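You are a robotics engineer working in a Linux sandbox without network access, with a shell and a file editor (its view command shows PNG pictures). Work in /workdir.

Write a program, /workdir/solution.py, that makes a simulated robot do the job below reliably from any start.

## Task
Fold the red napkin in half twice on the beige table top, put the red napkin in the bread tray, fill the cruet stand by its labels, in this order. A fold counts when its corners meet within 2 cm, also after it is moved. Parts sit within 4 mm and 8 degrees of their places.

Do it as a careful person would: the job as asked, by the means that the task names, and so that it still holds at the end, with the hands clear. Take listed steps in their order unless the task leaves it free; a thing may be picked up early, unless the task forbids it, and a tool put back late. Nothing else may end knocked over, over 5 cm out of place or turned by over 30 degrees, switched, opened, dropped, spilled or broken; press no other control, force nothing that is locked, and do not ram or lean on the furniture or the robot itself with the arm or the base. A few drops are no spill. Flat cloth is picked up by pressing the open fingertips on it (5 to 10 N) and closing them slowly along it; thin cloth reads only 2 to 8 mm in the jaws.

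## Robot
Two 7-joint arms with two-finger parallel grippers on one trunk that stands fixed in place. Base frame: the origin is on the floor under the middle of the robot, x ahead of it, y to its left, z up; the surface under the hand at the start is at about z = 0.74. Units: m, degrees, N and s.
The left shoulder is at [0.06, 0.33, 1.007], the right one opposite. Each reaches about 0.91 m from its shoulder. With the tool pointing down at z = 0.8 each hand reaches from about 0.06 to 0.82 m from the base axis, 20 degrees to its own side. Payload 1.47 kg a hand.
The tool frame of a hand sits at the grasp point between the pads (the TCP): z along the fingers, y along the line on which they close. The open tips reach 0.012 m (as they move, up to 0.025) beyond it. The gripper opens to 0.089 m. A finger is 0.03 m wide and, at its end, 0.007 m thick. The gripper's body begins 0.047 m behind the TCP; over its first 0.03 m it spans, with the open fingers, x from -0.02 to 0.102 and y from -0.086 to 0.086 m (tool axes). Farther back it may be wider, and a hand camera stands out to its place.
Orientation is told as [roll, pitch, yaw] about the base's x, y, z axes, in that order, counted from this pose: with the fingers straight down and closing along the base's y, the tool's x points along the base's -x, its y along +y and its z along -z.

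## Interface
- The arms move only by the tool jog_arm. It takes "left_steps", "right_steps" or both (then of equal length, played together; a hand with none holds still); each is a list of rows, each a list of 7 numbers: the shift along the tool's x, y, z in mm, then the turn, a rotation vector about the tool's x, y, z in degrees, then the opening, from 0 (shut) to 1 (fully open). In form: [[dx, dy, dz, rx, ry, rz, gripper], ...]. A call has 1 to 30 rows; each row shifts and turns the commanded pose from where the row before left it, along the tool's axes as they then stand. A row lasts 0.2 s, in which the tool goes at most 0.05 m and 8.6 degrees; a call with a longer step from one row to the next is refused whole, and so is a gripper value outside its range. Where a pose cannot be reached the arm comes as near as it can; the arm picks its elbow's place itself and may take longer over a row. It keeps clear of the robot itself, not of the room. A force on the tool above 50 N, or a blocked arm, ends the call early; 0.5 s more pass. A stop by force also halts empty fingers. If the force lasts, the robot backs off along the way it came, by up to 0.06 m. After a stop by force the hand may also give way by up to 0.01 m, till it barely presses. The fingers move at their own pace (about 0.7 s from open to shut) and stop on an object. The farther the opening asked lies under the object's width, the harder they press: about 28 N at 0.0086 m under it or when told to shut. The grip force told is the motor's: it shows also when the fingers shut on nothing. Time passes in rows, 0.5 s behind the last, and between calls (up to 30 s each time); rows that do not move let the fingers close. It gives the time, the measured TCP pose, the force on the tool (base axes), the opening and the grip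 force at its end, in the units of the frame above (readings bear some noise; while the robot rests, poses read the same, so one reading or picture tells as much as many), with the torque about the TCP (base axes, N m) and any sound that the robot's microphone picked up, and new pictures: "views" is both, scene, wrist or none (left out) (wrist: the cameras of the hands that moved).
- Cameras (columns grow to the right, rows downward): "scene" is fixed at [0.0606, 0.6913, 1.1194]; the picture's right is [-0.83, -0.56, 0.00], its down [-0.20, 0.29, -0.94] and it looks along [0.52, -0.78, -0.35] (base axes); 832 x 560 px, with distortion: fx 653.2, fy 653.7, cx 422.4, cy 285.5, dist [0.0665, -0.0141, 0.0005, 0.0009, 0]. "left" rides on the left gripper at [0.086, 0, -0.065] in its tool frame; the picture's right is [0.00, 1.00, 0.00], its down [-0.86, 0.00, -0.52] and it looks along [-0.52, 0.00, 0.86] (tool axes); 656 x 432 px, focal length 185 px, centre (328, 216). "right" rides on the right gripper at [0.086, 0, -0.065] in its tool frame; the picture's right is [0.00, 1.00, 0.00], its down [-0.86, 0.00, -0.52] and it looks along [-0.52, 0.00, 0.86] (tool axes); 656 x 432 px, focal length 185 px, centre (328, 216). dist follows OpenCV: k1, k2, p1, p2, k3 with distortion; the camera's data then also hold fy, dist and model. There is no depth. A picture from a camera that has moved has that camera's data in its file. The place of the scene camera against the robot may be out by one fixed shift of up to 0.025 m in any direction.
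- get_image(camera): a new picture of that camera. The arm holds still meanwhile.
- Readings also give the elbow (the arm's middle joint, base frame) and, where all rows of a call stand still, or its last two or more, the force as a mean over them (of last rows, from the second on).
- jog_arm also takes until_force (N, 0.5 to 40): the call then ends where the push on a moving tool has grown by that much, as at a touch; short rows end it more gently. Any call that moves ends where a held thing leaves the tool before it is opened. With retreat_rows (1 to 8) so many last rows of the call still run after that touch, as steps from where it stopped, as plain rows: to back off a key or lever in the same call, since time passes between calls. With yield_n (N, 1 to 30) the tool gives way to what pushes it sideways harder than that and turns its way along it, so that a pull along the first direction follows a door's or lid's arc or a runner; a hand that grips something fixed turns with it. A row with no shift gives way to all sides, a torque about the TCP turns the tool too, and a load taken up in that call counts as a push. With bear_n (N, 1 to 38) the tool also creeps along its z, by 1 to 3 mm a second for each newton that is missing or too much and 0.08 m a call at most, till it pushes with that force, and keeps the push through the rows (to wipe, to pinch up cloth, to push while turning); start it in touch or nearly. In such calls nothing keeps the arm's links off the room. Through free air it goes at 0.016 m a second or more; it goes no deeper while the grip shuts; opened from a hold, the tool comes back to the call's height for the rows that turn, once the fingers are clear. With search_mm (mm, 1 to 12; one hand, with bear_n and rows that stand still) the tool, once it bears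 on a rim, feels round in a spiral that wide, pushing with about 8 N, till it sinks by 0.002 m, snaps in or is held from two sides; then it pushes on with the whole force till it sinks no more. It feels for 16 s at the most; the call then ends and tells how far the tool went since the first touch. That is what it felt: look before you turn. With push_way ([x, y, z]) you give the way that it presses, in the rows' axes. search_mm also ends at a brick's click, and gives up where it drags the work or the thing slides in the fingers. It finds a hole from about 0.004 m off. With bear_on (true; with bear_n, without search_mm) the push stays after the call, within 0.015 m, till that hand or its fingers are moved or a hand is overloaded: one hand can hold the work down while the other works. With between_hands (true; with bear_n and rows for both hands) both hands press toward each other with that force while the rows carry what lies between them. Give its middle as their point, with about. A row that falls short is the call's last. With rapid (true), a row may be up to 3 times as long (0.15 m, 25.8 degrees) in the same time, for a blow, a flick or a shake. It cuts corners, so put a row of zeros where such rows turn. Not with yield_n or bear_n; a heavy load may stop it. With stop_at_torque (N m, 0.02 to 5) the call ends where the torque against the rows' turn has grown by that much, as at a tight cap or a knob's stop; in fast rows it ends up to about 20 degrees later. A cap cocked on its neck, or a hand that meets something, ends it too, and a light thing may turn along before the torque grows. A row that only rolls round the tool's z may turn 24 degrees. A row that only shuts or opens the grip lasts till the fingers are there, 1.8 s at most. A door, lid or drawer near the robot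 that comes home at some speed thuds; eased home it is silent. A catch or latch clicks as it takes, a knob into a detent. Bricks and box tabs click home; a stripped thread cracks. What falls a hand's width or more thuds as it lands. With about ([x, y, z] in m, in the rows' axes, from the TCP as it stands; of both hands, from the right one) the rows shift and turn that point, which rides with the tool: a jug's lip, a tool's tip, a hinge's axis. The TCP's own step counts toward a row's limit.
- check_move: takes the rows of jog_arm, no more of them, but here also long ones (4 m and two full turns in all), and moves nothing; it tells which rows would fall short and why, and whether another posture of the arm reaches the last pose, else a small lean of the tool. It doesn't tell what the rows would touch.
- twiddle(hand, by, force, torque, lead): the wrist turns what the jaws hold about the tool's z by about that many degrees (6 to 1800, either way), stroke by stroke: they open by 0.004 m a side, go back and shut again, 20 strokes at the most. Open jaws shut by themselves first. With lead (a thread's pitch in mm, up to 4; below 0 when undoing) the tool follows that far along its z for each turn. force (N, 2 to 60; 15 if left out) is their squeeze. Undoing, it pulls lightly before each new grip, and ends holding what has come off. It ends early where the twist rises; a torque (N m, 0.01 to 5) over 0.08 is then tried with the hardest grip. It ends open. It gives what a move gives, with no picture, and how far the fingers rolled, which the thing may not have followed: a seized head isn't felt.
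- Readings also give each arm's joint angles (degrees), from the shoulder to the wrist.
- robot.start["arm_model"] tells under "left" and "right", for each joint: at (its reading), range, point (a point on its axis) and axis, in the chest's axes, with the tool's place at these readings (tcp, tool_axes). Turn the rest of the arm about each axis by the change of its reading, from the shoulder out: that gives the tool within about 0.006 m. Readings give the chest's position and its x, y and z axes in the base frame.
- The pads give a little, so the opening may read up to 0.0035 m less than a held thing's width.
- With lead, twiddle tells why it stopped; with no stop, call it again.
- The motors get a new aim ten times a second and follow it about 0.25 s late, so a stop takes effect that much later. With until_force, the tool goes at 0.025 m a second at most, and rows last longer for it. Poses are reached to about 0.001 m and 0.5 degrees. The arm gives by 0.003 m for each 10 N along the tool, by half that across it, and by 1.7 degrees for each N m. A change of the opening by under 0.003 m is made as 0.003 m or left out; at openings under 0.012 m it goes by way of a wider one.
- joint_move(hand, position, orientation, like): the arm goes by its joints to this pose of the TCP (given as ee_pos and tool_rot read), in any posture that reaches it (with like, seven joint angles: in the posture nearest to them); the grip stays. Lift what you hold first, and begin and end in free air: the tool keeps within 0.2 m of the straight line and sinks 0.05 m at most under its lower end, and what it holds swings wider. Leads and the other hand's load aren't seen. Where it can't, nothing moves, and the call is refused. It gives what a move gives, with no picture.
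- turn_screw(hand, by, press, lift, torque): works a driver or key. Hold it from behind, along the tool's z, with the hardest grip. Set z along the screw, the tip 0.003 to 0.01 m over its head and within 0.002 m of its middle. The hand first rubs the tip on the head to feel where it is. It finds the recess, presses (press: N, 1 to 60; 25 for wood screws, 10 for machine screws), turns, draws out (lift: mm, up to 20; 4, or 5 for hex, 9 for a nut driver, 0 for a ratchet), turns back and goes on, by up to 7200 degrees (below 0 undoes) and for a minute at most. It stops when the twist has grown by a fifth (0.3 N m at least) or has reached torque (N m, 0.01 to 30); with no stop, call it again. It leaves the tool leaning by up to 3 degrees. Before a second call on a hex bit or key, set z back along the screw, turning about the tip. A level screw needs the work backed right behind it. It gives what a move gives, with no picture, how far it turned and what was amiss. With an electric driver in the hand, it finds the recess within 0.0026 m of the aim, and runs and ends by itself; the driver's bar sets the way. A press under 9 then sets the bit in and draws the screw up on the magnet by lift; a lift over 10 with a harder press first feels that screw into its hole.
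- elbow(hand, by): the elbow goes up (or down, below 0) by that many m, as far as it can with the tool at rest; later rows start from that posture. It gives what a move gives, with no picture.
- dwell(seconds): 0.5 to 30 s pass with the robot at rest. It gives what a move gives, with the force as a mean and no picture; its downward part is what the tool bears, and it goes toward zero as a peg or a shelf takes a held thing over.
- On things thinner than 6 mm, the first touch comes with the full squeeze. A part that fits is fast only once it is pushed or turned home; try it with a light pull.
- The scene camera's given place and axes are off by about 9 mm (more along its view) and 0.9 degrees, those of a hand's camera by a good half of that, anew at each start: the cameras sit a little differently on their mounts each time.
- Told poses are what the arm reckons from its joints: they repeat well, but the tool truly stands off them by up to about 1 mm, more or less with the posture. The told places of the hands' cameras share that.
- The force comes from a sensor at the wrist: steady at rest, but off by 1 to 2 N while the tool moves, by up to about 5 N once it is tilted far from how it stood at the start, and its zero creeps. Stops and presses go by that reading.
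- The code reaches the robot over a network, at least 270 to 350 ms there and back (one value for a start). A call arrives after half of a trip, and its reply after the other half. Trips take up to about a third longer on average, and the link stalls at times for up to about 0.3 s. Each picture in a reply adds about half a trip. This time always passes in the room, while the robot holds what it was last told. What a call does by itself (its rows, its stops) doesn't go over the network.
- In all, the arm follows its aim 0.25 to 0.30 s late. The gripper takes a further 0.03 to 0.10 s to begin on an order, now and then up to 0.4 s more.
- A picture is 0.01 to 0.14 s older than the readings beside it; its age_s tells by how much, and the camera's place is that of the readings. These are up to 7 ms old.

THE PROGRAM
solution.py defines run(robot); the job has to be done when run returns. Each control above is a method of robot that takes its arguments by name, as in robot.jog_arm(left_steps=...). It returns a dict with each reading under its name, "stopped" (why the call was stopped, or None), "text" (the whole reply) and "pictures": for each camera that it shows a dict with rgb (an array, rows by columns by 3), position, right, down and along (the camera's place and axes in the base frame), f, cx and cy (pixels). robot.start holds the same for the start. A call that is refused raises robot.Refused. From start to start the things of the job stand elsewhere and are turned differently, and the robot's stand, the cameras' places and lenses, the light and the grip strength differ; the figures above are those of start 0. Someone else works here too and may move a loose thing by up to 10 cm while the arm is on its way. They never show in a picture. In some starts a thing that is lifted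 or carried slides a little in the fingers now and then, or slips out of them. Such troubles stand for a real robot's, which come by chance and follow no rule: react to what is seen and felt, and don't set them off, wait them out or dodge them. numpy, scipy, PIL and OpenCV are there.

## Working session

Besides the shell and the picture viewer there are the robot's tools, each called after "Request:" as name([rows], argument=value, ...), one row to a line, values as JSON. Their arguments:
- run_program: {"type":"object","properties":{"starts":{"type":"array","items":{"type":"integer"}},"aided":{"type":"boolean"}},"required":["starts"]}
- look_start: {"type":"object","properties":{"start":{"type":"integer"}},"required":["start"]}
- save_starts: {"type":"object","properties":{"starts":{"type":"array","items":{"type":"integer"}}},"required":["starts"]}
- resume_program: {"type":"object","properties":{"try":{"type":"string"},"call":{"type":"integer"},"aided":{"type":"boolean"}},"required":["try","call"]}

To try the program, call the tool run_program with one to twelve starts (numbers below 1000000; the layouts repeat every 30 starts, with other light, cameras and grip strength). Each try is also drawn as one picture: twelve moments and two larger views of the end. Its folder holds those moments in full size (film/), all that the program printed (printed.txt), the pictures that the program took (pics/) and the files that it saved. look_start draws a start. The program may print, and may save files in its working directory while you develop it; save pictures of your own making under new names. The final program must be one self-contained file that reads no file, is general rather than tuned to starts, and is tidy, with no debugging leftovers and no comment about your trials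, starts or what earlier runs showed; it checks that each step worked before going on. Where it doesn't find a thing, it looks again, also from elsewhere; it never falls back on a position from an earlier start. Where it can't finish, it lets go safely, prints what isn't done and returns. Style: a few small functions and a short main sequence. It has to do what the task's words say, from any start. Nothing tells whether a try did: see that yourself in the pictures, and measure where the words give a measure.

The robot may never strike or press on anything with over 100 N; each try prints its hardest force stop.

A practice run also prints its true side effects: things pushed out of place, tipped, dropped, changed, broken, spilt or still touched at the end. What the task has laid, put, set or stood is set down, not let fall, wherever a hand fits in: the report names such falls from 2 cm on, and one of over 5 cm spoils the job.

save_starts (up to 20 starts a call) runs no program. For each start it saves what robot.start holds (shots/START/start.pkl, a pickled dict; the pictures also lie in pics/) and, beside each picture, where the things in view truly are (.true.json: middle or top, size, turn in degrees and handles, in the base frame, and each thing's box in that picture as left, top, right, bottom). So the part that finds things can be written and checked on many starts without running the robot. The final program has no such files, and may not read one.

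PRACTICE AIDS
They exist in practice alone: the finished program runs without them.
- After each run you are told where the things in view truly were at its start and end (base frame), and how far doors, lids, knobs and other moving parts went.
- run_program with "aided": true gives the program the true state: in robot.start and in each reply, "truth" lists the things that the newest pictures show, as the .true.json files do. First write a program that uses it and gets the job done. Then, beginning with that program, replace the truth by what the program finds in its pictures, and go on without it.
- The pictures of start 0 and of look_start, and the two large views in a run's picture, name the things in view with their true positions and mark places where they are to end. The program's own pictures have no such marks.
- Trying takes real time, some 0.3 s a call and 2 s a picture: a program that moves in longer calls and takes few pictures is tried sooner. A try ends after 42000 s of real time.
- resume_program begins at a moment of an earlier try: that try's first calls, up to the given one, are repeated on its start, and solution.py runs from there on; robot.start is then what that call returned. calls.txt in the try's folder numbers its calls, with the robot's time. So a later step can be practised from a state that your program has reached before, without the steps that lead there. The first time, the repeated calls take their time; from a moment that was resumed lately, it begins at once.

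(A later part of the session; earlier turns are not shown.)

```bash
cd /workdir; cat src/f_cloth.py w/x4.py src/dev.py
```

```text
# ---------------------------------------------------------------- handling cloth
# A hold is (offset, spin, lean): a hand's place, spin and lean along the line that the hands share.

PINCH_WIDTH, PINCH_Z, HEM_DEPTH = 0.04, 0.767, 0.021
STILL = vec(0, 0)


def hold_poses(rig, holds, place, z, line):
    return {hand: rig.arms[hand].in_reach(vec(place + offset * heading(line), z, line + spin, lean * heading(line)))
            for hand, (offset, spin, lean) in holds.items()}


def widened(holds, by):
    return {hand: (offset + by / 2 * np.sign(offset), spin, lean) for hand, (offset, spin, lean) in holds.items()}


def hand_spin(arm, at, axis, turn, goal):
    """A spin along this axis that leaves the wrist room to turn on by turn on its way to goal."""
    outward = bearing(np.array([at, goal]) - arm.shoulder[:2])
    spins = wrap(axis + vec(0, 180), outward[0])
    strain = np.maximum(np.abs(spins - outward[0]), np.abs(spins + turn - outward[1]))
    return spins[(np.maximum(strain, 160) - arm.sign * np.sin(np.radians(spins + turn))).argmin()]


def room_to_pinch(scene, pose):
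    """Whether both fingertips would rest on the table there, clear of all else."""
    if abs(tool_axes(pose)[2, 1]) > 0.08 or pose[0] < scene.table[0] - 0.36 or pose[1] > scene.table[1] + 0.345:
        return False
    return room_for(*hand_balls(pose[:3] - 0.005 * UP, tool_axes(pose), PINCH_WIDTH), scene.obstacles()) > 0.003


def hands_apart(poses):
    (left, radii), (right, _) = (hand_balls(pose[:3], tool_axes(pose), PINCH_WIDTH) for pose in poses.values())
    return (norm(left[:, None] - right) - radii[:, None] - radii).min() > 0.02


def touch_down(rig, poses, opening):
    """Bring the fingertips from above to just over the table; rises again if something is in the way."""
    stopped = rig.move({hand: [dict(to=pose + (0, 0, 0.08, 0, 0, 0), opening=opening), dict(to=pose, rows=3)]
                        for hand, pose in poses.items()}, step=0.048)
    if stopped:
        rig.move({hand: dict(by=(0, 0, 0.06)) for hand in poses})
    return not stopped


def pinch(rig, poses, outward=STILL, force=7, opening=PINCH_WIDTH):
    """Pinch up the cloth at each hand's pose and lift it a little; lets go again unless all hands hold some.

    At an edge that faces outward the inner finger stands still, so that the rest of the cloth stays put.
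    """
    if not touch_down(rig, poses, opening):
        return False
    for _ in range(3):
        if (gap := max(map(rig.width, poses))) > 0.015:
            rig.opening.update(dict.fromkeys(poses, gap))
            shut = dict(opening=0, by=vec(outward * (0.003 - gap / 2), 0), rows=gap / (0.004 if outward.any() else 0.007))
            rig.move({hand: [dict(rows=5), shut] for hand in poses}, bear_n=force)
    rig.move({hand: dict(by=(0, 0, 0.02)) for hand in poses})
    peek(rig, 'pinched')
    if holds_cloth(rig, poses):
        return True
    rig.move({hand: dict(z=pose[2] + 0.004) for hand, pose in poses.items()})
    let_go(rig, poses, outward, opening)
    return False


def holds_cloth(rig, hands):
    return all(0.0006 < rig.width(hand) < 0.02 for hand in hands)


def let_go(rig, hands, way=STILL, opening=PINCH_WIDTH):
    """Open the fingers and rise. Given a way, one finger holds the cloth down and the other strokes it flat that way."""
    if way.any():
        stroke = dict(opening=opening, by=vec(way * (opening / 2 - 0.002), -1.3 * opening ** 2), rows=opening / 0.006)
        rig.move({hand: [dict(rows=5), stroke] for hand in hands}, bear_n=7)
    else:
        rig.move({hand: dict(opening=opening, rows=3) for hand in hands})
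    rig.move({hand: dict(by=(0, 0, 0.07), rows=3) for hand in hands})


def carry(rig, holds, stops):
    """Take the held cloth through (place, height, line, rows) stops."""
    poses = [(hold_poses(rig, holds, place, z, line), rows) for place, z, line, rows in stops]
    return rig.move({hand: [dict(to=pose[hand], rows=rows) for pose, rows in poses] for hand in holds}, step=0.048)


def hoist(rig, holds, lines, place, z):
    """Lift the held cloth clear and bring it to hang over a place, turning it from one line to the other."""
    here = np.mean([rig.pose(hand)[:2] for hand in holds], 0)
    carry(rig, holds, [(here + share * (place - here), z - 0.1 * (1 - share) * (z > 1), np.interp(share, (0, 1), lines), 3)
                       for share in (0.1, 0.6, 1, 1)])
    peek(rig, 'hang', 'scene')


def lay(rig, holds, lines, end, side, length):
    """Lift cloth that will hang by this length and lay it down as far as end.

    The hands move to the right of their line, or with side -1 to its left.
    """
    way, touch, line = side * heading(lines[1] - 90), TABLE_Z + 0.002 + length, lines[1]
    start, low = end - (length - 0.01) * way, PINCH_Z + 0.002
    hoist(rig, holds, lines, start - 0.03 * way, touch + 0.03)
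    carry(rig, holds, [(start + 0.02 * way, touch - 0.012, line, 3), (end - 0.015 * way, low + 0.016, line, length / 0.026),
                       (end, low, line, 2)])
    peek(rig, 'laid')


# ---------------------------------------------------------------- spreading the napkin

def hem_spots(napkin, first, last, way):
    """Choices of (place, outward) for pinching near both ends of a straight stretch of outline, and the way inward."""
    along = unit(napkin.at(last) - napkin.at(first))
    inward = HEM_DEPTH * way * left_of(along)
    return [[(napkin.at(end + side * way * slide) + inward, -side * along) for slide in (7, 14, 21, 28)]
            for end, side in ((first, 1), (last, -1))], inward


def lifting_pairs(napkin, free_side, turn):
    """Pairs of places that may be neighbouring corners, as (merit, choices, inward or None).

    What hung lowest, towards free_side, is the surest; with turn, the right edge comes first.
    """
    angles, free = napkin.angles(12), free_side * (napkin.outline - napkin.outline.mean(0))[:, 0]
    for pair in map(list, itertools.combinations(napkin.tips(), 2)):
        tips = napkin.outline[pair]
        outward = [unit(napkin.at(tip) - (napkin.at(tip - 12) + napkin.at(tip + 12)) / 2) for tip in pair]
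        merit = 1.5 * min(norm(tips[0] - tips[1]), SIDE) + 2 * free[pair].max() - 0.0015 * np.maximum(angles[pair] - 90, 0).sum()
        yield (merit - (napkin.area > 0.7),
               [[(tip - depth * out, out) for depth in (0.019, 0.03, 0.045)] for tip, out in zip(tips, outward)], None)
    for tip, way in itertools.product(napkin.tips(), (-1, 1) if free_side else ()):
        count = napkin.straight_run(tip, way)
        pair = [tip, min((tip + way * np.arange(max(count - 20, 0), count + 1)) % len(angles), key=lambda i: angles[i])]
        length, blunt = norm(napkin.at(pair[0]) - napkin.at(pair[1])), np.minimum(np.abs(angles[pair] - 90), 60)
        if length > 0.17:
            yield (0.3 + 1.5 * length + np.sort(free[pair]) @ (0.3, 2) - blunt @ (0.002, 0.001), *hem_spots(napkin, *pair, way))
    if napkin.area > 0.85:
        ends, flaws = norm(napkin.corners()[:, None] - napkin.outline).argmin(1), napkin.flaws()
        for side, liking in enumerate((0.03 if turn else -0.007, 0.008 * free_side, -0.1, -0.008 * free_side)):
            yield 2 + liking - flaws[side], *hem_spots(napkin, *ends[[side, side - 3]], 1)


def plan_pinches(rig, scene, choices):
    """Poses for both hands at the first free choices, the line between them, and the holds along it."""
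    spots = [next(((at, out) for at, out in end if room_to_pinch(scene, vec(at, PINCH_Z, bearing(out), 0, 0))), None)
             for end in choices]
    if None in spots:
        return None
    spots.sort(key=lambda spot: -spot[0] @ (0.2, 1))
    across = spots[0][0] - spots[1][0]
    line, poses, holds = wrap(bearing(across), 90), {}, {}
    for (hand, arm), (at, out) in zip(rig.arms.items(), spots):
        turn, offset = wrap(90 * arm.sign - bearing(out), 90 - line), arm.sign * (norm(across) / 2 + 0.003)
        spin = hand_spin(arm, at, bearing(out), turn, scene.spread + (-0.15, offset))
        poses[hand], holds[hand] = arm.in_reach(vec(at, PINCH_Z, spin, 0, 0)), (offset, spin + turn - 90, 0)
    if all(room_to_pinch(scene, pose) for pose in poses.values()) and hands_apart(poses):
        if hands_apart(hold_poses(rig, holds, scene.spread, 1, 90)):
            return poses, line, holds
    return None


def lay_out(rig, scene, holds, line, free_side):
    """Lay the napkin, held by a hem, flat with its free edge far from the robot (1) or near it (-1)."""
    lay(rig, holds, (line, 90), scene.spread - (0.124 * free_side, 0), -free_side, SIDE - 0.02)
    let_go(rig, holds, vec(-free_side, 0))
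    return free_side


def shake_out(rig, scene, poses, line, holds, inward):
    """Lift the napkin by two places, let it hang and lay it out; returns the side of its free edge."""
    log('pair', inward is not None, False, poses['left'].round(2), poses['right'].round(2))
    if not pinch(rig, poses, STILL if inward is None else -unit(inward)):
        return None
    if inward is not None:
        return lay_out(rig, scene, holds, line, np.sign(heading(line - 90) @ inward))
    middle = scene.spread
    carry(rig, widened(holds, 0.04), [(middle + (0, 0.04), 1.0, 90, 1)])
    rig.move({"right": dict(to=vec(middle[0], rig.pose("left")[1] - 0.37))}, until_force=2.5)
    span = min(rig.pose("left")[1] - rig.pose("right")[1] - 0.01, 0.3)
    lay(rig, widened(holds, span - 2 * holds["left"][0]), (90, 90), middle - (0.11, 0), -1, 0.25)
    let_go(rig, holds)
    return 1


def fetch(rig, scene, napkin):
    """With one hand, draw a napkin that two hands cannot get at into the open."""
    log('pair F F')
    middle, arm = scene.spread, rig.arms["left"]
    spots = napkin.outline[::5] + 0.025 * left_of(unit(np.roll(napkin.outline, -3, 0) - np.roll(napkin.outline, 3, 0)))[::5]
    for spot, spin in itertools.product(sorted(spots, key=lambda spot: norm(spot - middle + (0.1, -0.1))), (0, 45, -45, 90)):
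        if room_to_pinch(scene, vec(spot, PINCH_Z, spin, 0, 0)):
            if room_to_pinch(scene, pose := arm.in_reach(vec(spot, PINCH_Z, spin, 0, 0))):
                break
    else:
        raise Failed("the napkin cannot be reached")
    rig.rest("right")
    if pinch(rig, {"left": pose}):
        lay(rig, {"left": (0, spin - 90, 0)}, (90, 90), middle + (-0.07, 0.03), -1, 0.24)
        let_go(rig, ["left"])
    gather(rig, middle)
    return 1


def spread(rig, scene):
    """Work the napkin open until it lies flat."""
    chance, free_side, best, flawed = np.random.default_rng(rig.robot.calls), 0, 0, 0
    for k in range(ROUNDS):
        rig.robot.tag = f'look{k}'
        napkin = look_at_napkin(rig, scene.spread)
        log('ROUND', k, 'call', rig.robot.calls, 'area', round(napkin.area, 3), side_lengths(napkin.corners()), napkin.missing()); nap()
        if napkin.area > 0.9 and napkin.flaws().max() < 0.0125:
            return napkin
        doubt, best = 0.08 * (napkin.area < best + 0.03 and napkin.area < 0.8), max(best, napkin.area)
        flawed += napkin.area > 0.85
        pairs = sorted(lifting_pairs(napkin, free_side, flawed % 3 == 0), key=lambda pair: doubt * chance.normal() - pair[0])
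        plan = next(((*plan, inward) for _, choices, inward in pairs if (plan := plan_pinches(rig, scene, choices))), None)
        free_side = (shake_out(rig, scene, *plan) if plan else fetch(rig, scene, napkin)) or free_side
    raise Failed("the napkin does not lie flat")


# ---------------------------------------------------------------- folding the napkin

FOLD_AT, FOLD_LINE = vec(-0.185, 0.18), 25


def edge_holds(rig, ends, depth, goal_line, inset=0.014, leans=(0, 0)):
    """Poses, line and holds for the hands near both ends of an edge (given anticlockwise), this deep inside it."""
    left, right = sorted(ends, key=lambda end: -end @ (0.2, 1))
    line, holds = wrap(bearing(left - right), 90), {}
    for (hand, arm), end, lean in zip(rig.arms.items(), (left, right), leans):
        spin = hand_spin(arm, end, line, goal_line - line, end)
        holds[hand] = (arm.sign * (norm(left - right) / 2 - inset), spin - line, lean)
    place = ends.mean(0) + depth * left_of(unit(ends[1] - ends[0]))
    return hold_poses(rig, holds, place, PINCH_Z, line), line, holds


def free_corners(rig, place, way):
    """The two corners that lie ahead of the hands, each as its own hand sees it."""
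    found = []
    for hand in HANDS:
        napkin = Napkin([rig.look(hand)], place)
        sideways = unit(rig.pose(hand)[:2] - place)
        found.append(napkin.corner(way + sideways, (napkin.outline - place) @ way > 0.045))
    return np.array(found)


def first_fold(rig, scene, napkin):
    """Lift the napkin by a hem, lay its lower half down, and set the held corners on the free ones.

    Returns the way that the hems then face, or None if the napkin is still unfolded.
    """
    for ends in napkin.corners()[[[3, 0], [1, 2], [0, 1]]]:
        poses, line, holds = edge_holds(rig, ends, HEM_DEPTH, FOLD_LINE)
        if all(room_to_pinch(scene, pose) for pose in poses.values()):
            break
    outward = -left_of(unit(ends[1] - ends[0]))
    log('pair', True, False, poses['left'].round(2), poses['right'].round(2))
    if not pinch(rig, poses, outward):
        return None
    side = np.sign(heading(line - 90) @ outward)
    way, taut = side * heading(FOLD_LINE - 90), widened(holds, 0.004)
    hem = scene.table + FOLD_AT + SIDE / 4 * way
    for _ in range(2):
        hoist(rig, taut, (line, FOLD_LINE), hem + 0.025 * way, PINCH_Z + SIDE)
        carry(rig, taut, [(hem - back * way, PINCH_Z + height, FOLD_LINE, rows) for back, height, rows in
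                          ((-0.01, 0.292, 2), (0.06, 0.27, 3), (0.2, 0.143, 7), (0.195, 0.11, 2), (0.14, 0.086, 4))])
        rig.robot.tag = 'half'
        targets, line = free_corners(rig, hem - 0.14 * way, way), FOLD_LINE
        excess = norm(targets[0] - targets[1]) - norm(ends[0] - ends[1])
        log('targets', targets.round(3).tolist(), 'span', round(norm(targets[0] - targets[1]), 3), round(excess, 3), (targets - hem) @ way); nap('half')
        if holds_cloth(rig, holds) and abs(excess) < 0.018 and np.ptp(targets @ way) < 0.025:
            break
    else:
        lay_out(rig, scene, taut, line, -side)
        return None
    line = wrap(bearing(targets[0] - targets[1]), FOLD_LINE)
    way, holds = side * heading(line - 90), widened(holds, min(excess, 0.004))
    end = targets.mean(0) - 0.031 * way
    carry(rig, holds, [(end, PINCH_Z + 0.03, line, 4), (end, PINCH_Z + 0.004, line, 3)])
    peek(rig, 'laid', *holds)
    let_go(rig, holds, way)
    return way


def hem_ends(rig, hand, middle, hem_way):
    """Both ends of the doubled napkin's hems, as seen by the hand that has pinched their middle."""
    view = rig.look(hand)
    return np.array([Napkin([view], middle + 0.3 * way).corner(hem_way + way) for way in np.outer((-1, 1), left_of(hem_way))])


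def lay_doubled(rig, holds, end, line, length):
    """Lift cloth that is pinched along its middle, and draw it down towards the robot as far as end."""
    along, touch = heading(line - 90), PINCH_Z + length
    hoist(rig, holds, (line, line), end + 0.21 * along, touch + 0.03)
    carry(rig, holds, [(end + ahead * along, z, line, rows) for ahead, z, rows in
                       ((0.19, touch, 2), (0.14, touch - 0.015, 2), (0.085, touch - 0.055, 3), (0.015, PINCH_Z + 0.02, 5),
                        (0, PINCH_Z + 0.004, 2))])


def slide(rig, start, end, turn):
    """Press on the napkin's middle, and slide and turn it on the table."""
    arm = rig.arms["left"]
    spin = bearing(start - arm.shoulder[:2]) + 45 - turn / 2
    if touch_down(rig, {"left": arm.in_reach(vec(start, PINCH_Z - 0.002, spin, 0, 0))}, 0.08):
        rig.move({"left": [dict(rows=5), dict(by=vec(end - start, 0), spin=spin + turn)]}, step=0.015, bear_n=6)
        rig.move({"left": dict(by=(0, 0, 0.07), rows=3)})


def put_in_tray(rig, scene, napkin, open_way, depth=0.024):
    """Draw the folded napkin by its second fold over the tray's rim, so that its corners stay on each other."""
    way, corners = heading(scene.tray[2] - 90), napkin.corners()
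    facing = max(left_of(unit(corners - np.roll(corners, -1, 0))), key=lambda out: -out @ open_way)
    rig.rest("right")
    slide(rig, corners.mean(0), scene.tray[:2] - 0.25 * way, wrap(bearing(way) - bearing(facing)))
    rig.move({"left": dict(to=vec(scene.tray[:2] - 0.2 * way, 0.98, 0, 0, 0), opening=OPEN)})
    rig.robot.tag = 'slid'
    views = [rig.look("left")]
    napkin = Napkin(views, scene.tray[:2] - 0.25 * way); nap('slid')
    log('tray', scene.tray, find_tray(views, scene.tray, (0.02, 0.02, 9)))
    ends = np.array([napkin.corner(way + side * left_of(way)) for side in (-1, 1)])
    line = bearing(ends[1] - ends[0])
    grip = max(napkin.crossings(ends.mean(0), way), key=lambda end: end @ way) - depth * way
    holds = {"left": (0, 0, 0)}
    if not pinch(rig, hold_poses(rig, holds, grip, PINCH_Z + 0.003, line), heading(line - 90), 10):
        return False
    peek(rig, 'taken', 'left')
    middle, line, high = scene.tray[:2], scene.tray[2], PINCH_Z + 0.08
    carry(rig, holds, [(middle - 0.15 * way, high, line, 5), (middle - 0.06 * way, high, line, 6)])
    peek(rig, 'hang', 'scene')
    carry(rig, holds, [(middle + 0.02 * way, PINCH_Z + 0.04, line, 6), (middle + 0.07 * way, PINCH_Z + 0.02, line, 4),
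                       (middle + 0.07 * way, PINCH_Z + 0.01, line, 2)])
    peek(rig, 'laid', *holds)
    let_go(rig, holds, opening=0.03)
    return True
def corner_work(rig,sc,holds,hh,hem,along,nip):
    ch=other_hand(hh); arm=rig.arms[hh]; c=rig.pose(ch)[:2]; diag=unit(hem+along)
    let_go(rig,[hh],opening=.03)
    spin=wrap(bearing(diag),90*arm.sign)
    def P(at,z,lean=0): return arm.in_reach(vec(at,z,spin,lean*diag))
    def find(tag):
        rig.move({hh:dict(to=P(c+.2*diag,.86),opening=OPEN)}); rig.robot.tag=tag; v=rig.look(hh); rig.picture('scene'); nap(tag)
        return Napkin([v],c+.1*diag).corner(diag)
    tip=find('freed'); diag=unit(tip-c)
    if touch_down(rig,{hh:P(c+.12*diag,PINCH_Z+.003,-8)},.02):
        rig.move({hh:[dict(rows=4),dict(by=vec(tip+.012*diag-rig.pose(hh)[:2],0))]},step=.012,bear_n=3); say(rig,hh,'iron')
        rig.move({hh:dict(by=(0,0,.04))})
    tip=find('ironed')
    for k in (0,1) if nip else ():
        if touch_down(rig,{hh:P(tip-.02*diag,PINCH_Z)},.065):
            rig.move({hh:[dict(rows=5),dict(opening=0,rows=9)]},bear_n=5); peek(rig,'nipping',hh)
            if k: rig.move({hh:[dict(opening=max(rig.width(hh)+.003,.005),by=(0,0,.004),rows=5),dict(by=vec(.05*diag,0),rows=6)]})
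            let_go(rig,[hh],opening=.03)
        tip=find('nipped%d'%k)
    let_go(rig,[ch],opening=.03)
def second_fold(rig,sc,napkin,hem,opening,nip):
    along = heading(wrap(bearing(hem) + 90, 0, 180))
    near, far = napkin.corner(hem - along), napkin.corner(hem + along)
    along = unit(far - near); hem=left_of(along)*np.sign(left_of(along)@hem); hh=HANDS[int(hem[1]<0)]
    ends = napkin.crossings((near + far) / 2, left_of(along))
    poses, line, holds = edge_holds(rig, ends, 0, bearing(along) + 90, 0.019, (0, 8) if hem[1] > 0 else (-5, 5))
    log('MID',hh,near,far,ends.round(3).tolist(),{h:p.round(3).tolist() for h,p in poses.items()})
    if not pinch(rig,poses,STILL,10,opening): return None
    rig.robot.tag='mid'; he=hem_ends(rig,hh,(near+far)/2,hem); rig.picture(other_hand(hh)); rig.picture('scene'); nap('mid')
    shrink=norm(far-near)-norm(he[0]-he[1]); log('SHRINK',round(shrink,3),(he-rig.pose(hh)[:2])@np.array([along,hem]).T)
    if shrink<.45*opening:
        rig.move({h:dict(z=PINCH_Z+.004) for h in HANDS}); let_go(rig,HANDS,along,opening); return None
    end=sc.table+FOLD_AT-.075*along; length=.16-opening/2
    global hoist
    plain=hoist
    def shaking(rig,holds,lines,place,z):
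        plain(rig,holds,lines,place,z)
        rig.move({h:[dict(by=vec(s*.045*along,0)) for s in (-1,1,-1,1,-1,1)]+[dict(rows=4)] for h in HANDS},step=.049); peek(rig,'shaken','scene')
    for tag,wide in (('A',0),('B',.006),('D',.003)):
        hoist=shaking if tag=='D' else plain
        lay_doubled(rig,widened(holds,wide),end,line,length); peek(rig,'lay'+tag,'left','right','scene')
        if not holds_cloth(rig,HANDS): break
    hoist=plain
    corner_work(rig,sc,holds,hh,hem,along,nip)
    return along
def cloth(rig,sc,k):
    gather(rig,sc.spread)
    for _ in range(2):
        hem=first_fold(rig,sc,spread(rig,sc))
        if hem is not None: break
    else: return False
    n=look(rig,sc,'F1')
    if n.area>.62: return False
    for _ in range(2):
        op=second_fold(rig,sc,n,hem,(.04,.055)[k%2],k%3>0); n=look(rig,sc,'F2')
        if op is not None: break
    else: return False
    ok=put_in_tray(rig,sc,n,op,(.024,.008)[k//2%2])
    rig.move({'left':dict(to=vec(sc.tray[:2]+(0,.03),.95,0,0,0),opening=OPEN)}); peek(rig,'tray','left','scene')
    return True
ORDER=[643,650,635,652,647,630,631,633,639,641,655,632]
def run(robot):
    rig=devrig(robot); spy=rig.robot; done=False
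    try:
        spy.tag='cal'; find_bearings(rig)
        sc=make_room(rig,survey(rig)); log('ROOM t',rig.reading['time'])
        done=cloth(rig,sc,ORDER.index(START))
    except Exception: log(traceback.format_exc())
    if not done and time.time()-_t0<4500:
        try:
            rig.move({h:dict(opening=OPEN,z=1.0) for h in HANDS}); fill_stand(rig); log('FILLED t',rig.reading['time'])
        except Exception: log(traceback.format_exc())


# ================================================================ DEV
import os, re, pickle, time, traceback
np.set_printoptions(precision=3, suppress=True, linewidth=170)
START = int(re.findall(r'start(\d+)', os.getcwd())[-1]) if 'start' in os.getcwd() else -1
TRUTH = {}
_log = open('log.txt', 'a') if START >= 0 else None
_t0 = time.time()
def log(*a):
    if _log: _log.write(' '.join(map(str, a)) + '\n'); _log.flush()
class Spy:
    def __init__(s, robot):
        s.r = robot; s.start = robot.start; s.Refused = robot.Refused; s.n = 0; s.calls = 0; s.last = robot.start; s.tag = ''; s.take(robot.start); s.rig = None
    def take(s, o):
        tr = o.get('truth')
        if tr:
            for t in (tr['things'] if isinstance(tr, dict) else tr): TRUTH[t['name']] = t
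        if 'left_ee_pos' in o: s.last = o
    def __getattr__(s, name):
        def f(**kw):
            s.calls += 1
            try: o = getattr(s.r, name)(**kw)
            except s.Refused as e:
                log('REFUSED', name, str(e)[:200]); raise
            s.take(o)
            if o.get('stopped'): log(f'  #{s.calls} t{o.get("time")} STOP', o['stopped'][:90])
            if name != 'get_image':
                m = re.findall(r'(?:sound|heard|thud|click)[^\n]*', o.get('text', ''))
                if m: log(f'  #{s.calls} SOUND', m)
            for h, p in (o.get('pictures') or {}).items():
                pickle.dump(dict(pic=p, truth=dict(TRUTH), last={k: v for k, v in s.last.items() if k not in ('pictures', 'arm_model')},
                                 shift=s.rig.mounts.get(h) if s.rig else None), open(f'shot_{s.calls:03d}_{h}_{s.tag}.pkl', 'wb'))
            return o
        return f
def say(rig, hand, tag=''):
    o = rig.reading
    log(f"#{rig.robot.calls} t{o['time']} wall{time.time()-_t0:.0f} {tag} {hand}", rig.pose(hand), 'q', rig.joints(hand).round(), 'F', o[hand + '_wrist_force'], 'w', o[hand + '_grip_width'])
def devrig(robot):
    spy = Spy(robot); rig = Rig(spy); spy.rig = rig; return rig
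def nap(tag=''):
    n = TRUTH.get('red napkin')
    if n:
        c = np.array(n['own_corners']); d = np.sort([norm(a - b) for a, b in itertools.combinations(c, 2)])
        log('  NAP', tag, n['own_corners'], 'top', n['top_z'], 'mm', (1000 * d).round().astype(int))
def peek(rig, tag, *cams):
    rig.robot.tag = tag
    for c in cams: rig.picture(c)
    for h in HANDS: say(rig, h, tag)
    if cams: nap(tag)
ROUNDS = 8
TRY = int(re.findall(r'runs/(\d+)', os.getcwd())[-1]) if 'runs' in os.getcwd() else 0
NM = dict(salt='salt cellar', pepper='pepper pot', oil='oil cruet', vinegar='vinegar cruet', herbs='herb shaker')
def err(n, p):
    t = TRUTH.get(NM.get(n, 'cruet stand'))
    return f"err {((vec(p)[:2] - t['centre'][:2]) * 1000).round(1)} tilt {t['tilt']} z {t['foot_top_z']}" if t else ''
def compare(sc):
    if TRUTH: log('  cmp', ' '.join(f"{n}:{1000 * norm(sc.cruets[n][:2] - TRUTH[NM[n]]['centre'][:2]):.0f}" if n in sc.cruets else n + ':MISSING' for n in NM if NM[n] in TRUTH), [n for n in NM if TRUTH.get(NM[n], {}).get('tilt', 0) > 10])
def look(rig, scene, tag):
    rig.robot.tag = 'look' + tag; n = look_at_napkin(rig, scene.spread); rig.picture('scene')
    log('ROUND', tag, 'call', rig.robot.calls, 'area', round(n.area, 3), side_lengths(n.corners()), n.corners().round(3).tolist()); nap(); return n
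```

```bash
cd /workdir; cat w/g1.py; python3 w/g1.py '030*' | head -120; ls runs | sed 's/_.*//' | uniq -c | tail -12
```

```text
# corner vectors in fold-2 axes (along, hem, z) relative to their mean
import sys,glob,re,numpy as np,ast
np.set_printoptions(precision=0,suppress=True,linewidth=200)
for r in sorted(sum((glob.glob('runs/'+p) for p in sys.argv[1:]),[])):
    L=open(r+'/log.txt').read().split('\n'); k=[i for i,l in enumerate(L) if l.startswith('ROUND F1')]
    if not k: continue
    ax=None; out=[]
    for l in L[k[0]:]:
        m=re.match(r'  NAP (\w*) ?(\[\[.*\]\])',l)
        if not m: continue
        c=np.array(ast.literal_eval(m.group(2)))*1000; d=np.linalg.norm(c[:,None]-c,axis=2)
        if ax is None:
            o=np.argsort(c[:,0]); near=sorted(o[:2],key=lambda i:c[i,2]); far=sorted(o[2:],key=lambda i:c[i,2])
            a=(c[far].mean(0)-c[near].mean(0))*(1,1,0); a/=np.linalg.norm(a); ax=np.array([a,(-a[1],a[0],0),(0,0,1)])
        if d.max()>200: out.append(f'{m.group(1) or "-"}: near{(ax@(c[near[1]]-c[near[0]]))[:2]} far{(ax@(c[far[1]]-c[far[0]]))[:2]}')
        else: out.append(f'{m.group(1) or "-"}({d.max():.0f}): '+' '.join(n+str((c[i]-c[far[0]])@ax.T) for n,i in (('fT',far[1]),('nB',near[0]),('nT',near[1]))))
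    print(r[5:]); print(re.sub(r'\. *',' ','\n'.join('   '+x for x in dict.fromkeys(out))))
030_start630
   -: near[-1 -5 ] far[-3 -5 ]
030_start631
   -: near[ 2 13 ] far[-4 -0 ]
   mid: near[-8 9 ] far[-14 3 ]
   -: near[-9 6 ] far[-6 -1 ]
   mid: near[-11 6 ] far[-5 -2 ]
   hang(34): fT[ 4 -5 5 ] nB[-25 5 17 ] nT[-29 -4 2 ]
   layA(42): fT[-1 -5 6 ] nB[-37 15 4 ] nT[-4 -3 -1 ]
   hang(25): fT[ 4 -5 4 ] nB[-12 6 19 ] nT[-21 -4 1 ]
   layB(41): fT[-1 -8 5 ] nB[-36 14 6 ] nT[-3 -4 -2 ]
   hang(30): fT[ 3 -6 3 ] nB[-12 11 21 ] nT[-20 -4 1 ]
   shaken(29): fT[ 5 -6 3 ] nB[-10 11 21 ] nT[-19 -5 1 ]
   layD(39): fT[-1 -8 6 ] nB[-34 13 7 ] nT[-3 -4 -1 ]
   freed(40): fT[-1 -8 6 ] nB[-34 14 7 ] nT[-3 -4 -1 ]
   ironed(74): fT[-23 41 52 ] nB[-34 17 6 ] nT[-5 -4 -4 ]
030_start635
   -: near[ -3 -13 ] far[ -2 -13 ]
   mid: near[-1 -8 ] far[ -7 -10 ]
   hang(96): fT[59 18 22 ] nB[-25 -21 0 ] nT[ 6 25 19 ]
   layA(62): fT[-26 23 -8 ] nB[-55 -26 -10 ] nT[-33 8 1 ]
   hang(80): fT[39 60 23 ] nB[-14 0 15 ] nT[25 57 16 ]
   layB(61): fT[-0 44 5 ] nB[-26 -3 -1 ] nT[-7 55 3 ]
   hang(74): fT[37 60 22 ] nB[-13 7 15 ] nT[27 61 15 ]
   shaken(78): fT[27 66 21 ] nB[-24 8 14 ] nT[18 68 15 ]
   layD(79): fT[-18 59 0 ] nB[-38 8 -1 ] nT[-23 75 1 ]
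   freed(79): fT[-18 59 0 ] nB[-38 8 -1 ] nT[-23 75 1 ]
   ironed(137): fT[-23 51 119 ] nB[-43 0 -7 ] nT[-25 66 -4 ]
   nipped0(140): fT[ -9 59 114 ] nB[-45 -1 -7 ] nT[-24 66 -4 ]
   nipped1(134): fT[27 47 96 ] nB[-47 -2 -5 ] nT[-25 65 -1 ]
   -(136): fT[ 62 44 -20 ] nB[-60 -11 -2 ] nT[-4 40 2 ]
   slid(150): fT[ 5 88 -1 ] nB[-12 -61 -2 ] nT[-38 9 -1 ]
   taken(149): fT[ 2 85 -1 ] nB[-12 -63 -2 ] nT[-43 6 -1 ]
   hang(170): fT[-3 88 -1 ] nB[ 13 -51 13 ] nT[-57 -73 3 ]
   laid(188): fT[-64 71 0 ] nB[  11 -101 -12 ] nT[ -43 -102 -12 ]
   tray(185): fT[-69 69 1 ] nB[  9 -97 -6 ] nT[-44 -97 -7 ]
030_start639
   -: near[6 1 ] far[-2 5 ]
   mid: near[10 2 ] far[-2 5 ]
   hang(23): fT[6 5 3 ] nB[-7 8 0 ] nT[-11 13 16 ]
   layA(29): fT[0 5 0 ] nB[-3 5 -1 ] nT[-25 14 -4 ]
   hang(20): fT[4 7 3 ] nB[ 0 10 1 ] nT[-6 12 15 ]
   layB(31): fT[-0 7 -1 ] nB[-3 5 -2 ] nT[-26 16 -5 ]
   hang(19): fT[4 6 3 ] nB[1 9 1 ] nT[-5 11 15 ]
   shaken(17): fT[6 5 3 ] nB[1 9 0 ] nT[-2 10 14 ]
   layD(29): fT[-0 7 0 ] nB[-2 5 -1 ] nT[-25 15 -4 ]
   freed(29): fT[-0 7 0 ] nB[-2 5 -1 ] nT[-25 15 -4 ]
   ironed(27): fT[-1 4 3 ] nB[-5 1 -1 ] nT[-24 12 -3 ]
   nipping(30): fT[10 7 5 ] nB[ -0 1 -13 ] nT[ -2 10 -22 ]
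   nipped0(32): fT[-1 6 11 ] nB[ 0 3 -9 ] nT[-16 14 -16 ]
   nipping(37): fT[11 11 -5 ] nB[  9 11 -24 ] nT[  8 5 -36 ]
   nipped1(32): fT[ 2 12 -1 ] nB[  3 5 -13 ] nT[  1 2 -31 ]
   -(31): fT[ 2 11 2 ] nB[-2 5 -8 ] nT[ -5 5 -27 ]
   slid(25): fT[-9 -1 7 ] nB[ 7 1 -3 ] nT[-11 -10 -16 ]
   taken(24): fT[-8 -1 6 ] nB[ 8 -0 -3 ] nT[-12 -13 -10 ]
   hang(22): fT[-5 3 5 ] nB[ 7 0 -2 ] nT[ -9 -16 1 ]
   laid(23): fT[-7 -1 6 ] nB[7 0 2 ] nT[-11 -14 -5 ]
   tray(23): fT[-7 -1 6 ] nB[ 6 -1 1 ] nT[-11 -15 -5 ]
030_start647
   -: near[-3 6 ] far[ 1 -3 ]
      1 019
      1 020
      1 021
      1 022
      1 023
      1 024
      6 025
      6 026
     12 027
     12 028
     12 029
     12 030
```

```bash
cd /workdir; cat w/dv.py w/ed.py w/sum.py w/q1.py w/q2.py w/n5.py; cat mk.sh
```

```text
import sys,glob,pickle,re,time;sys.path.insert(0,'/workdir/w')
import os
SRC=[f for f in sorted(glob.glob('/workdir/src/[a-h]_*.py'))]
exec(''.join(open(f).read() for f in SRC))
from sheet import sheet
np.set_printoptions(precision=3,suppress=True,linewidth=200)
NM=dict(salt='salt cellar',pepper='pepper pot',oil='oil cruet',vinegar='vinegar cruet',herbs='herb shaker')
C0=np.array([.086,0,-.065]); _a=np.radians(31.1); A0=np.array([[0,1,0],[-np.cos(_a),0,-np.sin(_a)],[-np.sin(_a),0,np.cos(_a)]]).T
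def load(f): return pickle.load(open(f,'rb'))
def runs(pat): return sorted(glob.glob('/workdir/runs/'+pat),key=lambda r:[int(x) for x in re.findall(r'\d+',r)])
def frame(pic):
    v=View(pic); tool=v.axes@A0.T; return v.position-tool@C0,tool
def shift_of(run,h):
    f=f'{run}/mount_{h}.npy'
    if not os.path.exists(f):
        pics=[d['pic'] for d in map(load,sorted(glob.glob(f'{run}/shot_*_{h}_*.pkl'))[:12]) if d['last'][h+'_grip_width']>.088][:6]
        np.save(f,calibrate(pics,*frame(pics[-1])))
    return np.load(f)
def view_of(f):
    d=load(f); h=f.split('/')[-1].split('_')[2]; tcp,tool=frame(d['pic']); w=d['last'][h+'_grip_width']
    v=View(d['pic'],d['shift'] if d.get('shift') is not None and np.size(d['shift'])==6 and np.any(d['shift']) else shift_of(os.path.dirname(f),h)).hide_fingers(tcp,tool,w); v.truth=d['truth']; v.T=vec(v.truth['beige table top']['top'][:2]); 'survey' in f and v.balance(v.T); v.last=d['last']; v.hand=h; v.tcp=tcp; v.tool=tool; v.name=f.split('start')[-1].replace('/shot','')[:-4]; return v
def views(run,pat): return [view_of(f) for f in sorted(glob.glob(f'{run}/shot_{pat}.pkl'))]
def plane(v,o,u,w,nu,nw):
    """image with rows along w, cols along u"""
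    P=o+np.arange(nw)[:,None,None]*vec(w)+np.arange(nu)[None,:,None]*vec(u); return v.sample(v.rgb,P)[...,::-1].clip(0,255).astype(np.uint8).copy()
def log(*a):
    if os.environ.get('V'): print(*a)
def sub(f,a,b,n=1):
    f='/workdir/src/'+f; s=open(f).read(); assert a in s,(f,a); open(f,'w').write(s.replace(a,b,n))
def cut(f,a,b,new=''):
    f='/workdir/src/'+f; s=open(f).read(); i=s.index(a); j=s.index(b,i) if b else len(s); open(f,'w').write(s[:i]+new+s[j:])
import sys,re,glob
for run in sorted(glob.glob('/workdir/runs/'+sys.argv[1]),key=lambda r:[int(x) for x in re.findall(r'\d+',r)]):
    out=[];w=[]
    for l in open(run+'/log.txt'):
        if l.startswith('ROUND'):
            p=l.split(); out.append(f"\n R{p[1]} #{p[3]} a{p[5]}")
        elif l.startswith('pair'): p=l.split(); out.append(('H' if p[1]=='True' else 'S' if p[1]=='S' else 'T')+('flip' if p[2]=='True' else ''))
        elif l.startswith(('CHEW','VAR')): out.append(l.strip())
        elif ' pinched ' in l and 'NAP' not in l: out.append('w%.0f'%(1e4*float(l.split()[-1])))
        elif 'NAP' in l and 'mm' in l:
            m=[int(x) for x in re.findall(r'\d+',l.split('mm')[1])]; tag=l.split()[1]; tag='' if tag.startswith('[') else tag
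            if tag in ('pinched',): continue
            if m[0]>250 and tag in ('','pull'): out.append(f'{tag}[{m[0]} {m[3]} d{m[4]}/{m[5]}]')
            elif m[1]<70 and m[2]>200: out.append(f'{tag}[{m[0]} {m[1]}]')
            elif m[5]<140: out.append(f'{tag}<{m[0]} {m[1]} {m[5]}>')
        elif 'STOP' in l and 'as much as was asked' not in l: out.append('STOP:'+l.split('STOP')[1][10:80].strip())
        elif l.startswith(('SHORT','REFUSED','Failed','solution.Failed')) or 'Error' in l or 'Failed:' in l: out.append(l.strip()[:70])
    print(run.split('/')[-1],' '.join(out).replace('\n ',' |' if len(sys.argv)>2 else '\n '))
exec(open('w/dv.py').read())
import sys
ims=[];lab=[]
crop=[int(x) for x in sys.argv[3].split(',')] if sys.argv[3]!='-' else None
for pat in sys.argv[4:]:
  for f in sorted(glob.glob('runs/'+pat)):
    im=pickle.load(open(f,'rb'))['pic']['rgb'][...,::-1]; ims.append(im); lab.append(f.split('start')[1].replace('shot_','')[:-4])
sheet(ims,'w/a.jpg',int(sys.argv[1]),float(sys.argv[2]),crop=crop,labels=lab)
exec(open('w/dv.py').read())
# rectified views with true corners: COLS SCALE run:tag ...
ims=[];lab=[]
for a in sys.argv[3:]:
    r,t=a.split(':'); run=glob.glob('runs/'+r)[0]
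    for tt in t.split(','):
        vs=views(run,'*_*t_'+tt)[-2:]
        if not vs: continue
        n=vs[-1].truth['red napkin']; c=np.array(n['own_corners']); T=vec(vs[0].truth['beige table top']['top'][:2]); mid=spread_place(T)
        o=vec(mid+(.22,.22),.742); im=[plane(v,o,(0,-.001,0),(-.001,0,0),440,440) for v in vs]
        im=np.concatenate([im[0][:,:220],im[-1][:,220:]],1).copy()
        im=np.clip(im*1.3,0,255).astype(np.uint8)
        for i,p in enumerate(c): 
            q=(int((o[1]-p[1])*1000),int((o[0]-p[0])*1000)); cv2.circle(im,q,4,(0,255,0),1); cv2.putText(im,'%d'%round((p[2]-.74)*1000),q,0,.5,(255,0,0),1)
        ims.append(im); lab.append(r[-3:]+tt)
sheet(ims,'w/a.jpg',int(sys.argv[1]),float(sys.argv[2]),labels=lab)
# dry run of the cloth steps with a kinematic stand-in
__name__='x'; exec(open('w/n6.py').read())
def log(*a): pass
peek=nap=say=log; START=0; ROUNDS=1
class Fake(Rig):
    calls=0
    def __init__(s,st):
        s.arms={h:Arm(st,h) for h in HANDS}; s.opening=dict.fromkeys(HANDS,OPEN); s.p={}; s.scene=None; s.bad=[]; s.robot=s; s.w=.05
    def pose(s,h): return s.p[h].copy()
    def rest(s,h): s.p[h]=vec(.141,-.283,1.3,-60,0,0)
    def width(s,h): return s.w
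    def travel(s,h,p): s.p[h]=p
    def look(s,h): return None
    picture=look
    def move(s,ways,step=.04,**o):
        ways={h:w if isinstance(w,list) else [w] for h,w in ways.items()}
        for pts in itertools.zip_longest(*ways.values(),fillvalue={}):
            a=dict(s.p)
            if 'opening' in pts[0]: s.w=max(pts[0]['opening'],.004)
            for h,p in zip(ways,pts): s.p[h]=waypoint(vec(s.p[h],0),p)[:6]
            for f in (.5,1):
                P={h:a[h]+f*(s.p[h]-a[h]) for h in HANDS}
                for h in ways:
                    arm=s.arms[h]; q,ok=arm.inverse(P[h][None],0); c=arm.clearance(q,.04,furniture(s.scene.table))[0]
                    e=norm(arm.forward(q)[0][0]-P[h][:3]); c2=room_for(*hand_balls(P[h][:3],tool_axes(P[h]),min(s.w,.088)),s.scene.obstacles())
                    if (not ok[0] and (e>.004 or q[0,3]<22)) or c<0 or c2<0: s.bad.append((h[0],(P[h]-vec(s.scene.table,0,0,0,0)).round(2).tolist(),'q',q[0,[3,5,6]].round().tolist(),'e%.0f c%.0f %.0f'%(1e3*e,1e3*c,1e3*c2)))
                    if P[h][2]<.772 and f==1 and o.get('bear_n') and abs(tool_axes(P[h])[2,1])>.08: s.bad.append((h[0],'unlevel',P[h].round(2).tolist()))
                (l,r),(rr,_)=(hand_balls(P[h][:3],tool_axes(P[h]),.04) for h in HANDS); g=(norm(l[:,None]-rr)-r[:,None]-r).min()
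                if g<.02: s.bad.append(('gap',round(float(g),3),P['left'].round(2).tolist(),P['right'].round(2).tolist()))
Real=Napkin
class Shape(Napkin):
    def __init__(s,c,a,b,turn):
        k=c+np.array([(-a,-b),(a,-b),(a,b),(-a,b),(-a,-b)])/2@np.array([heading(turn),heading(turn+90)])
        s.outline=np.concatenate([np.linspace(p,q,int(norm(p-q)/.002),endpoint=False) for p,q in zip(k,k[1:])]); s.area=a*b/SIDE**2
if len(sys.argv)>2: exec(open('w/%s.py'%sys.argv[2]).read())
def Napkin(*a): return AFTER
def free_corners(rig,place,way):
    u=unit(rig.p['left'][:2]-rig.p['right'][:2]); h=.161
    return np.array([place+.14*way+h*u,place+.14*way-h*u])
def hem_ends(rig,h,mid,hem): return mid+np.outer((-.14,.14),left_of(hem))
def find_tray(v,m,r): return m,1
seen=set()
for s in eval(sys.argv[1]):
    th=L[s]; st=load(f'shots/{s}/start.pkl'); rig=Fake(st); rig.sc=sc=rig.scene=mk(th); rig.out=[]; T=sc.table; sc.spread=spread_place(T)
    if tuple(T) in seen and len(sys.argv)<4: continue
    seen.add(tuple(T)); make_room(rig,sc)
    def home(): rig.p=lookouts(rig,spread_place(T))
    def rep(t):
        if rig.bad: print('  ',t,len(rig.bad),*rig.bad[0], '...',*(rig.bad[-1] if len(rig.bad)>1 else ()))
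        rig.bad=[]
    print(s,T,(sc.tray[:2]-T).round(2))
    sq=Shape(spread_place(T),.322,.322,0); ends=norm(sq.corners()[:,None]-sq.outline).argmin(1)
    for side in (0,1,3):
        ch,inw=hem_spots(sq,*ends[[side,side-3]],1); plan=plan_pinches(rig,sc,ch); home()
        if plan: shake_out(rig,sc,*plan,inw); rig.move({h:dict(to=p) for h,p in lookouts(rig,spread_place(T)).items()}); rep('H%d'%side)
        else: print('   H%d infeasible'%side)
    home(); hem=first_fold(rig,sc,sq); rep('F1'+'LR'[int(hem[1]<0)])
    half=Shape(T+FOLD_AT,.325,.155,FOLD_LINE); AFTER=Shape(T+FOLD_AT,.15,.155,FOLD_LINE)
    home(); op=second_fold(rig,sc,half,hem,.04,1); rep('F2')
    n=AFTER; AFTER=Shape(sc.tray[:2]-.25*heading(sc.tray[2]-90),.155,.15,sc.tray[2]); home(); put_in_tray(rig,sc,n,op); rep('tray')
#!/bin/sh
cd /workdir; cat src/[a-h]_*.py src/dev.py w/$1.py > solution.py; python3 -c "import solution" && wc -l solution.py
```

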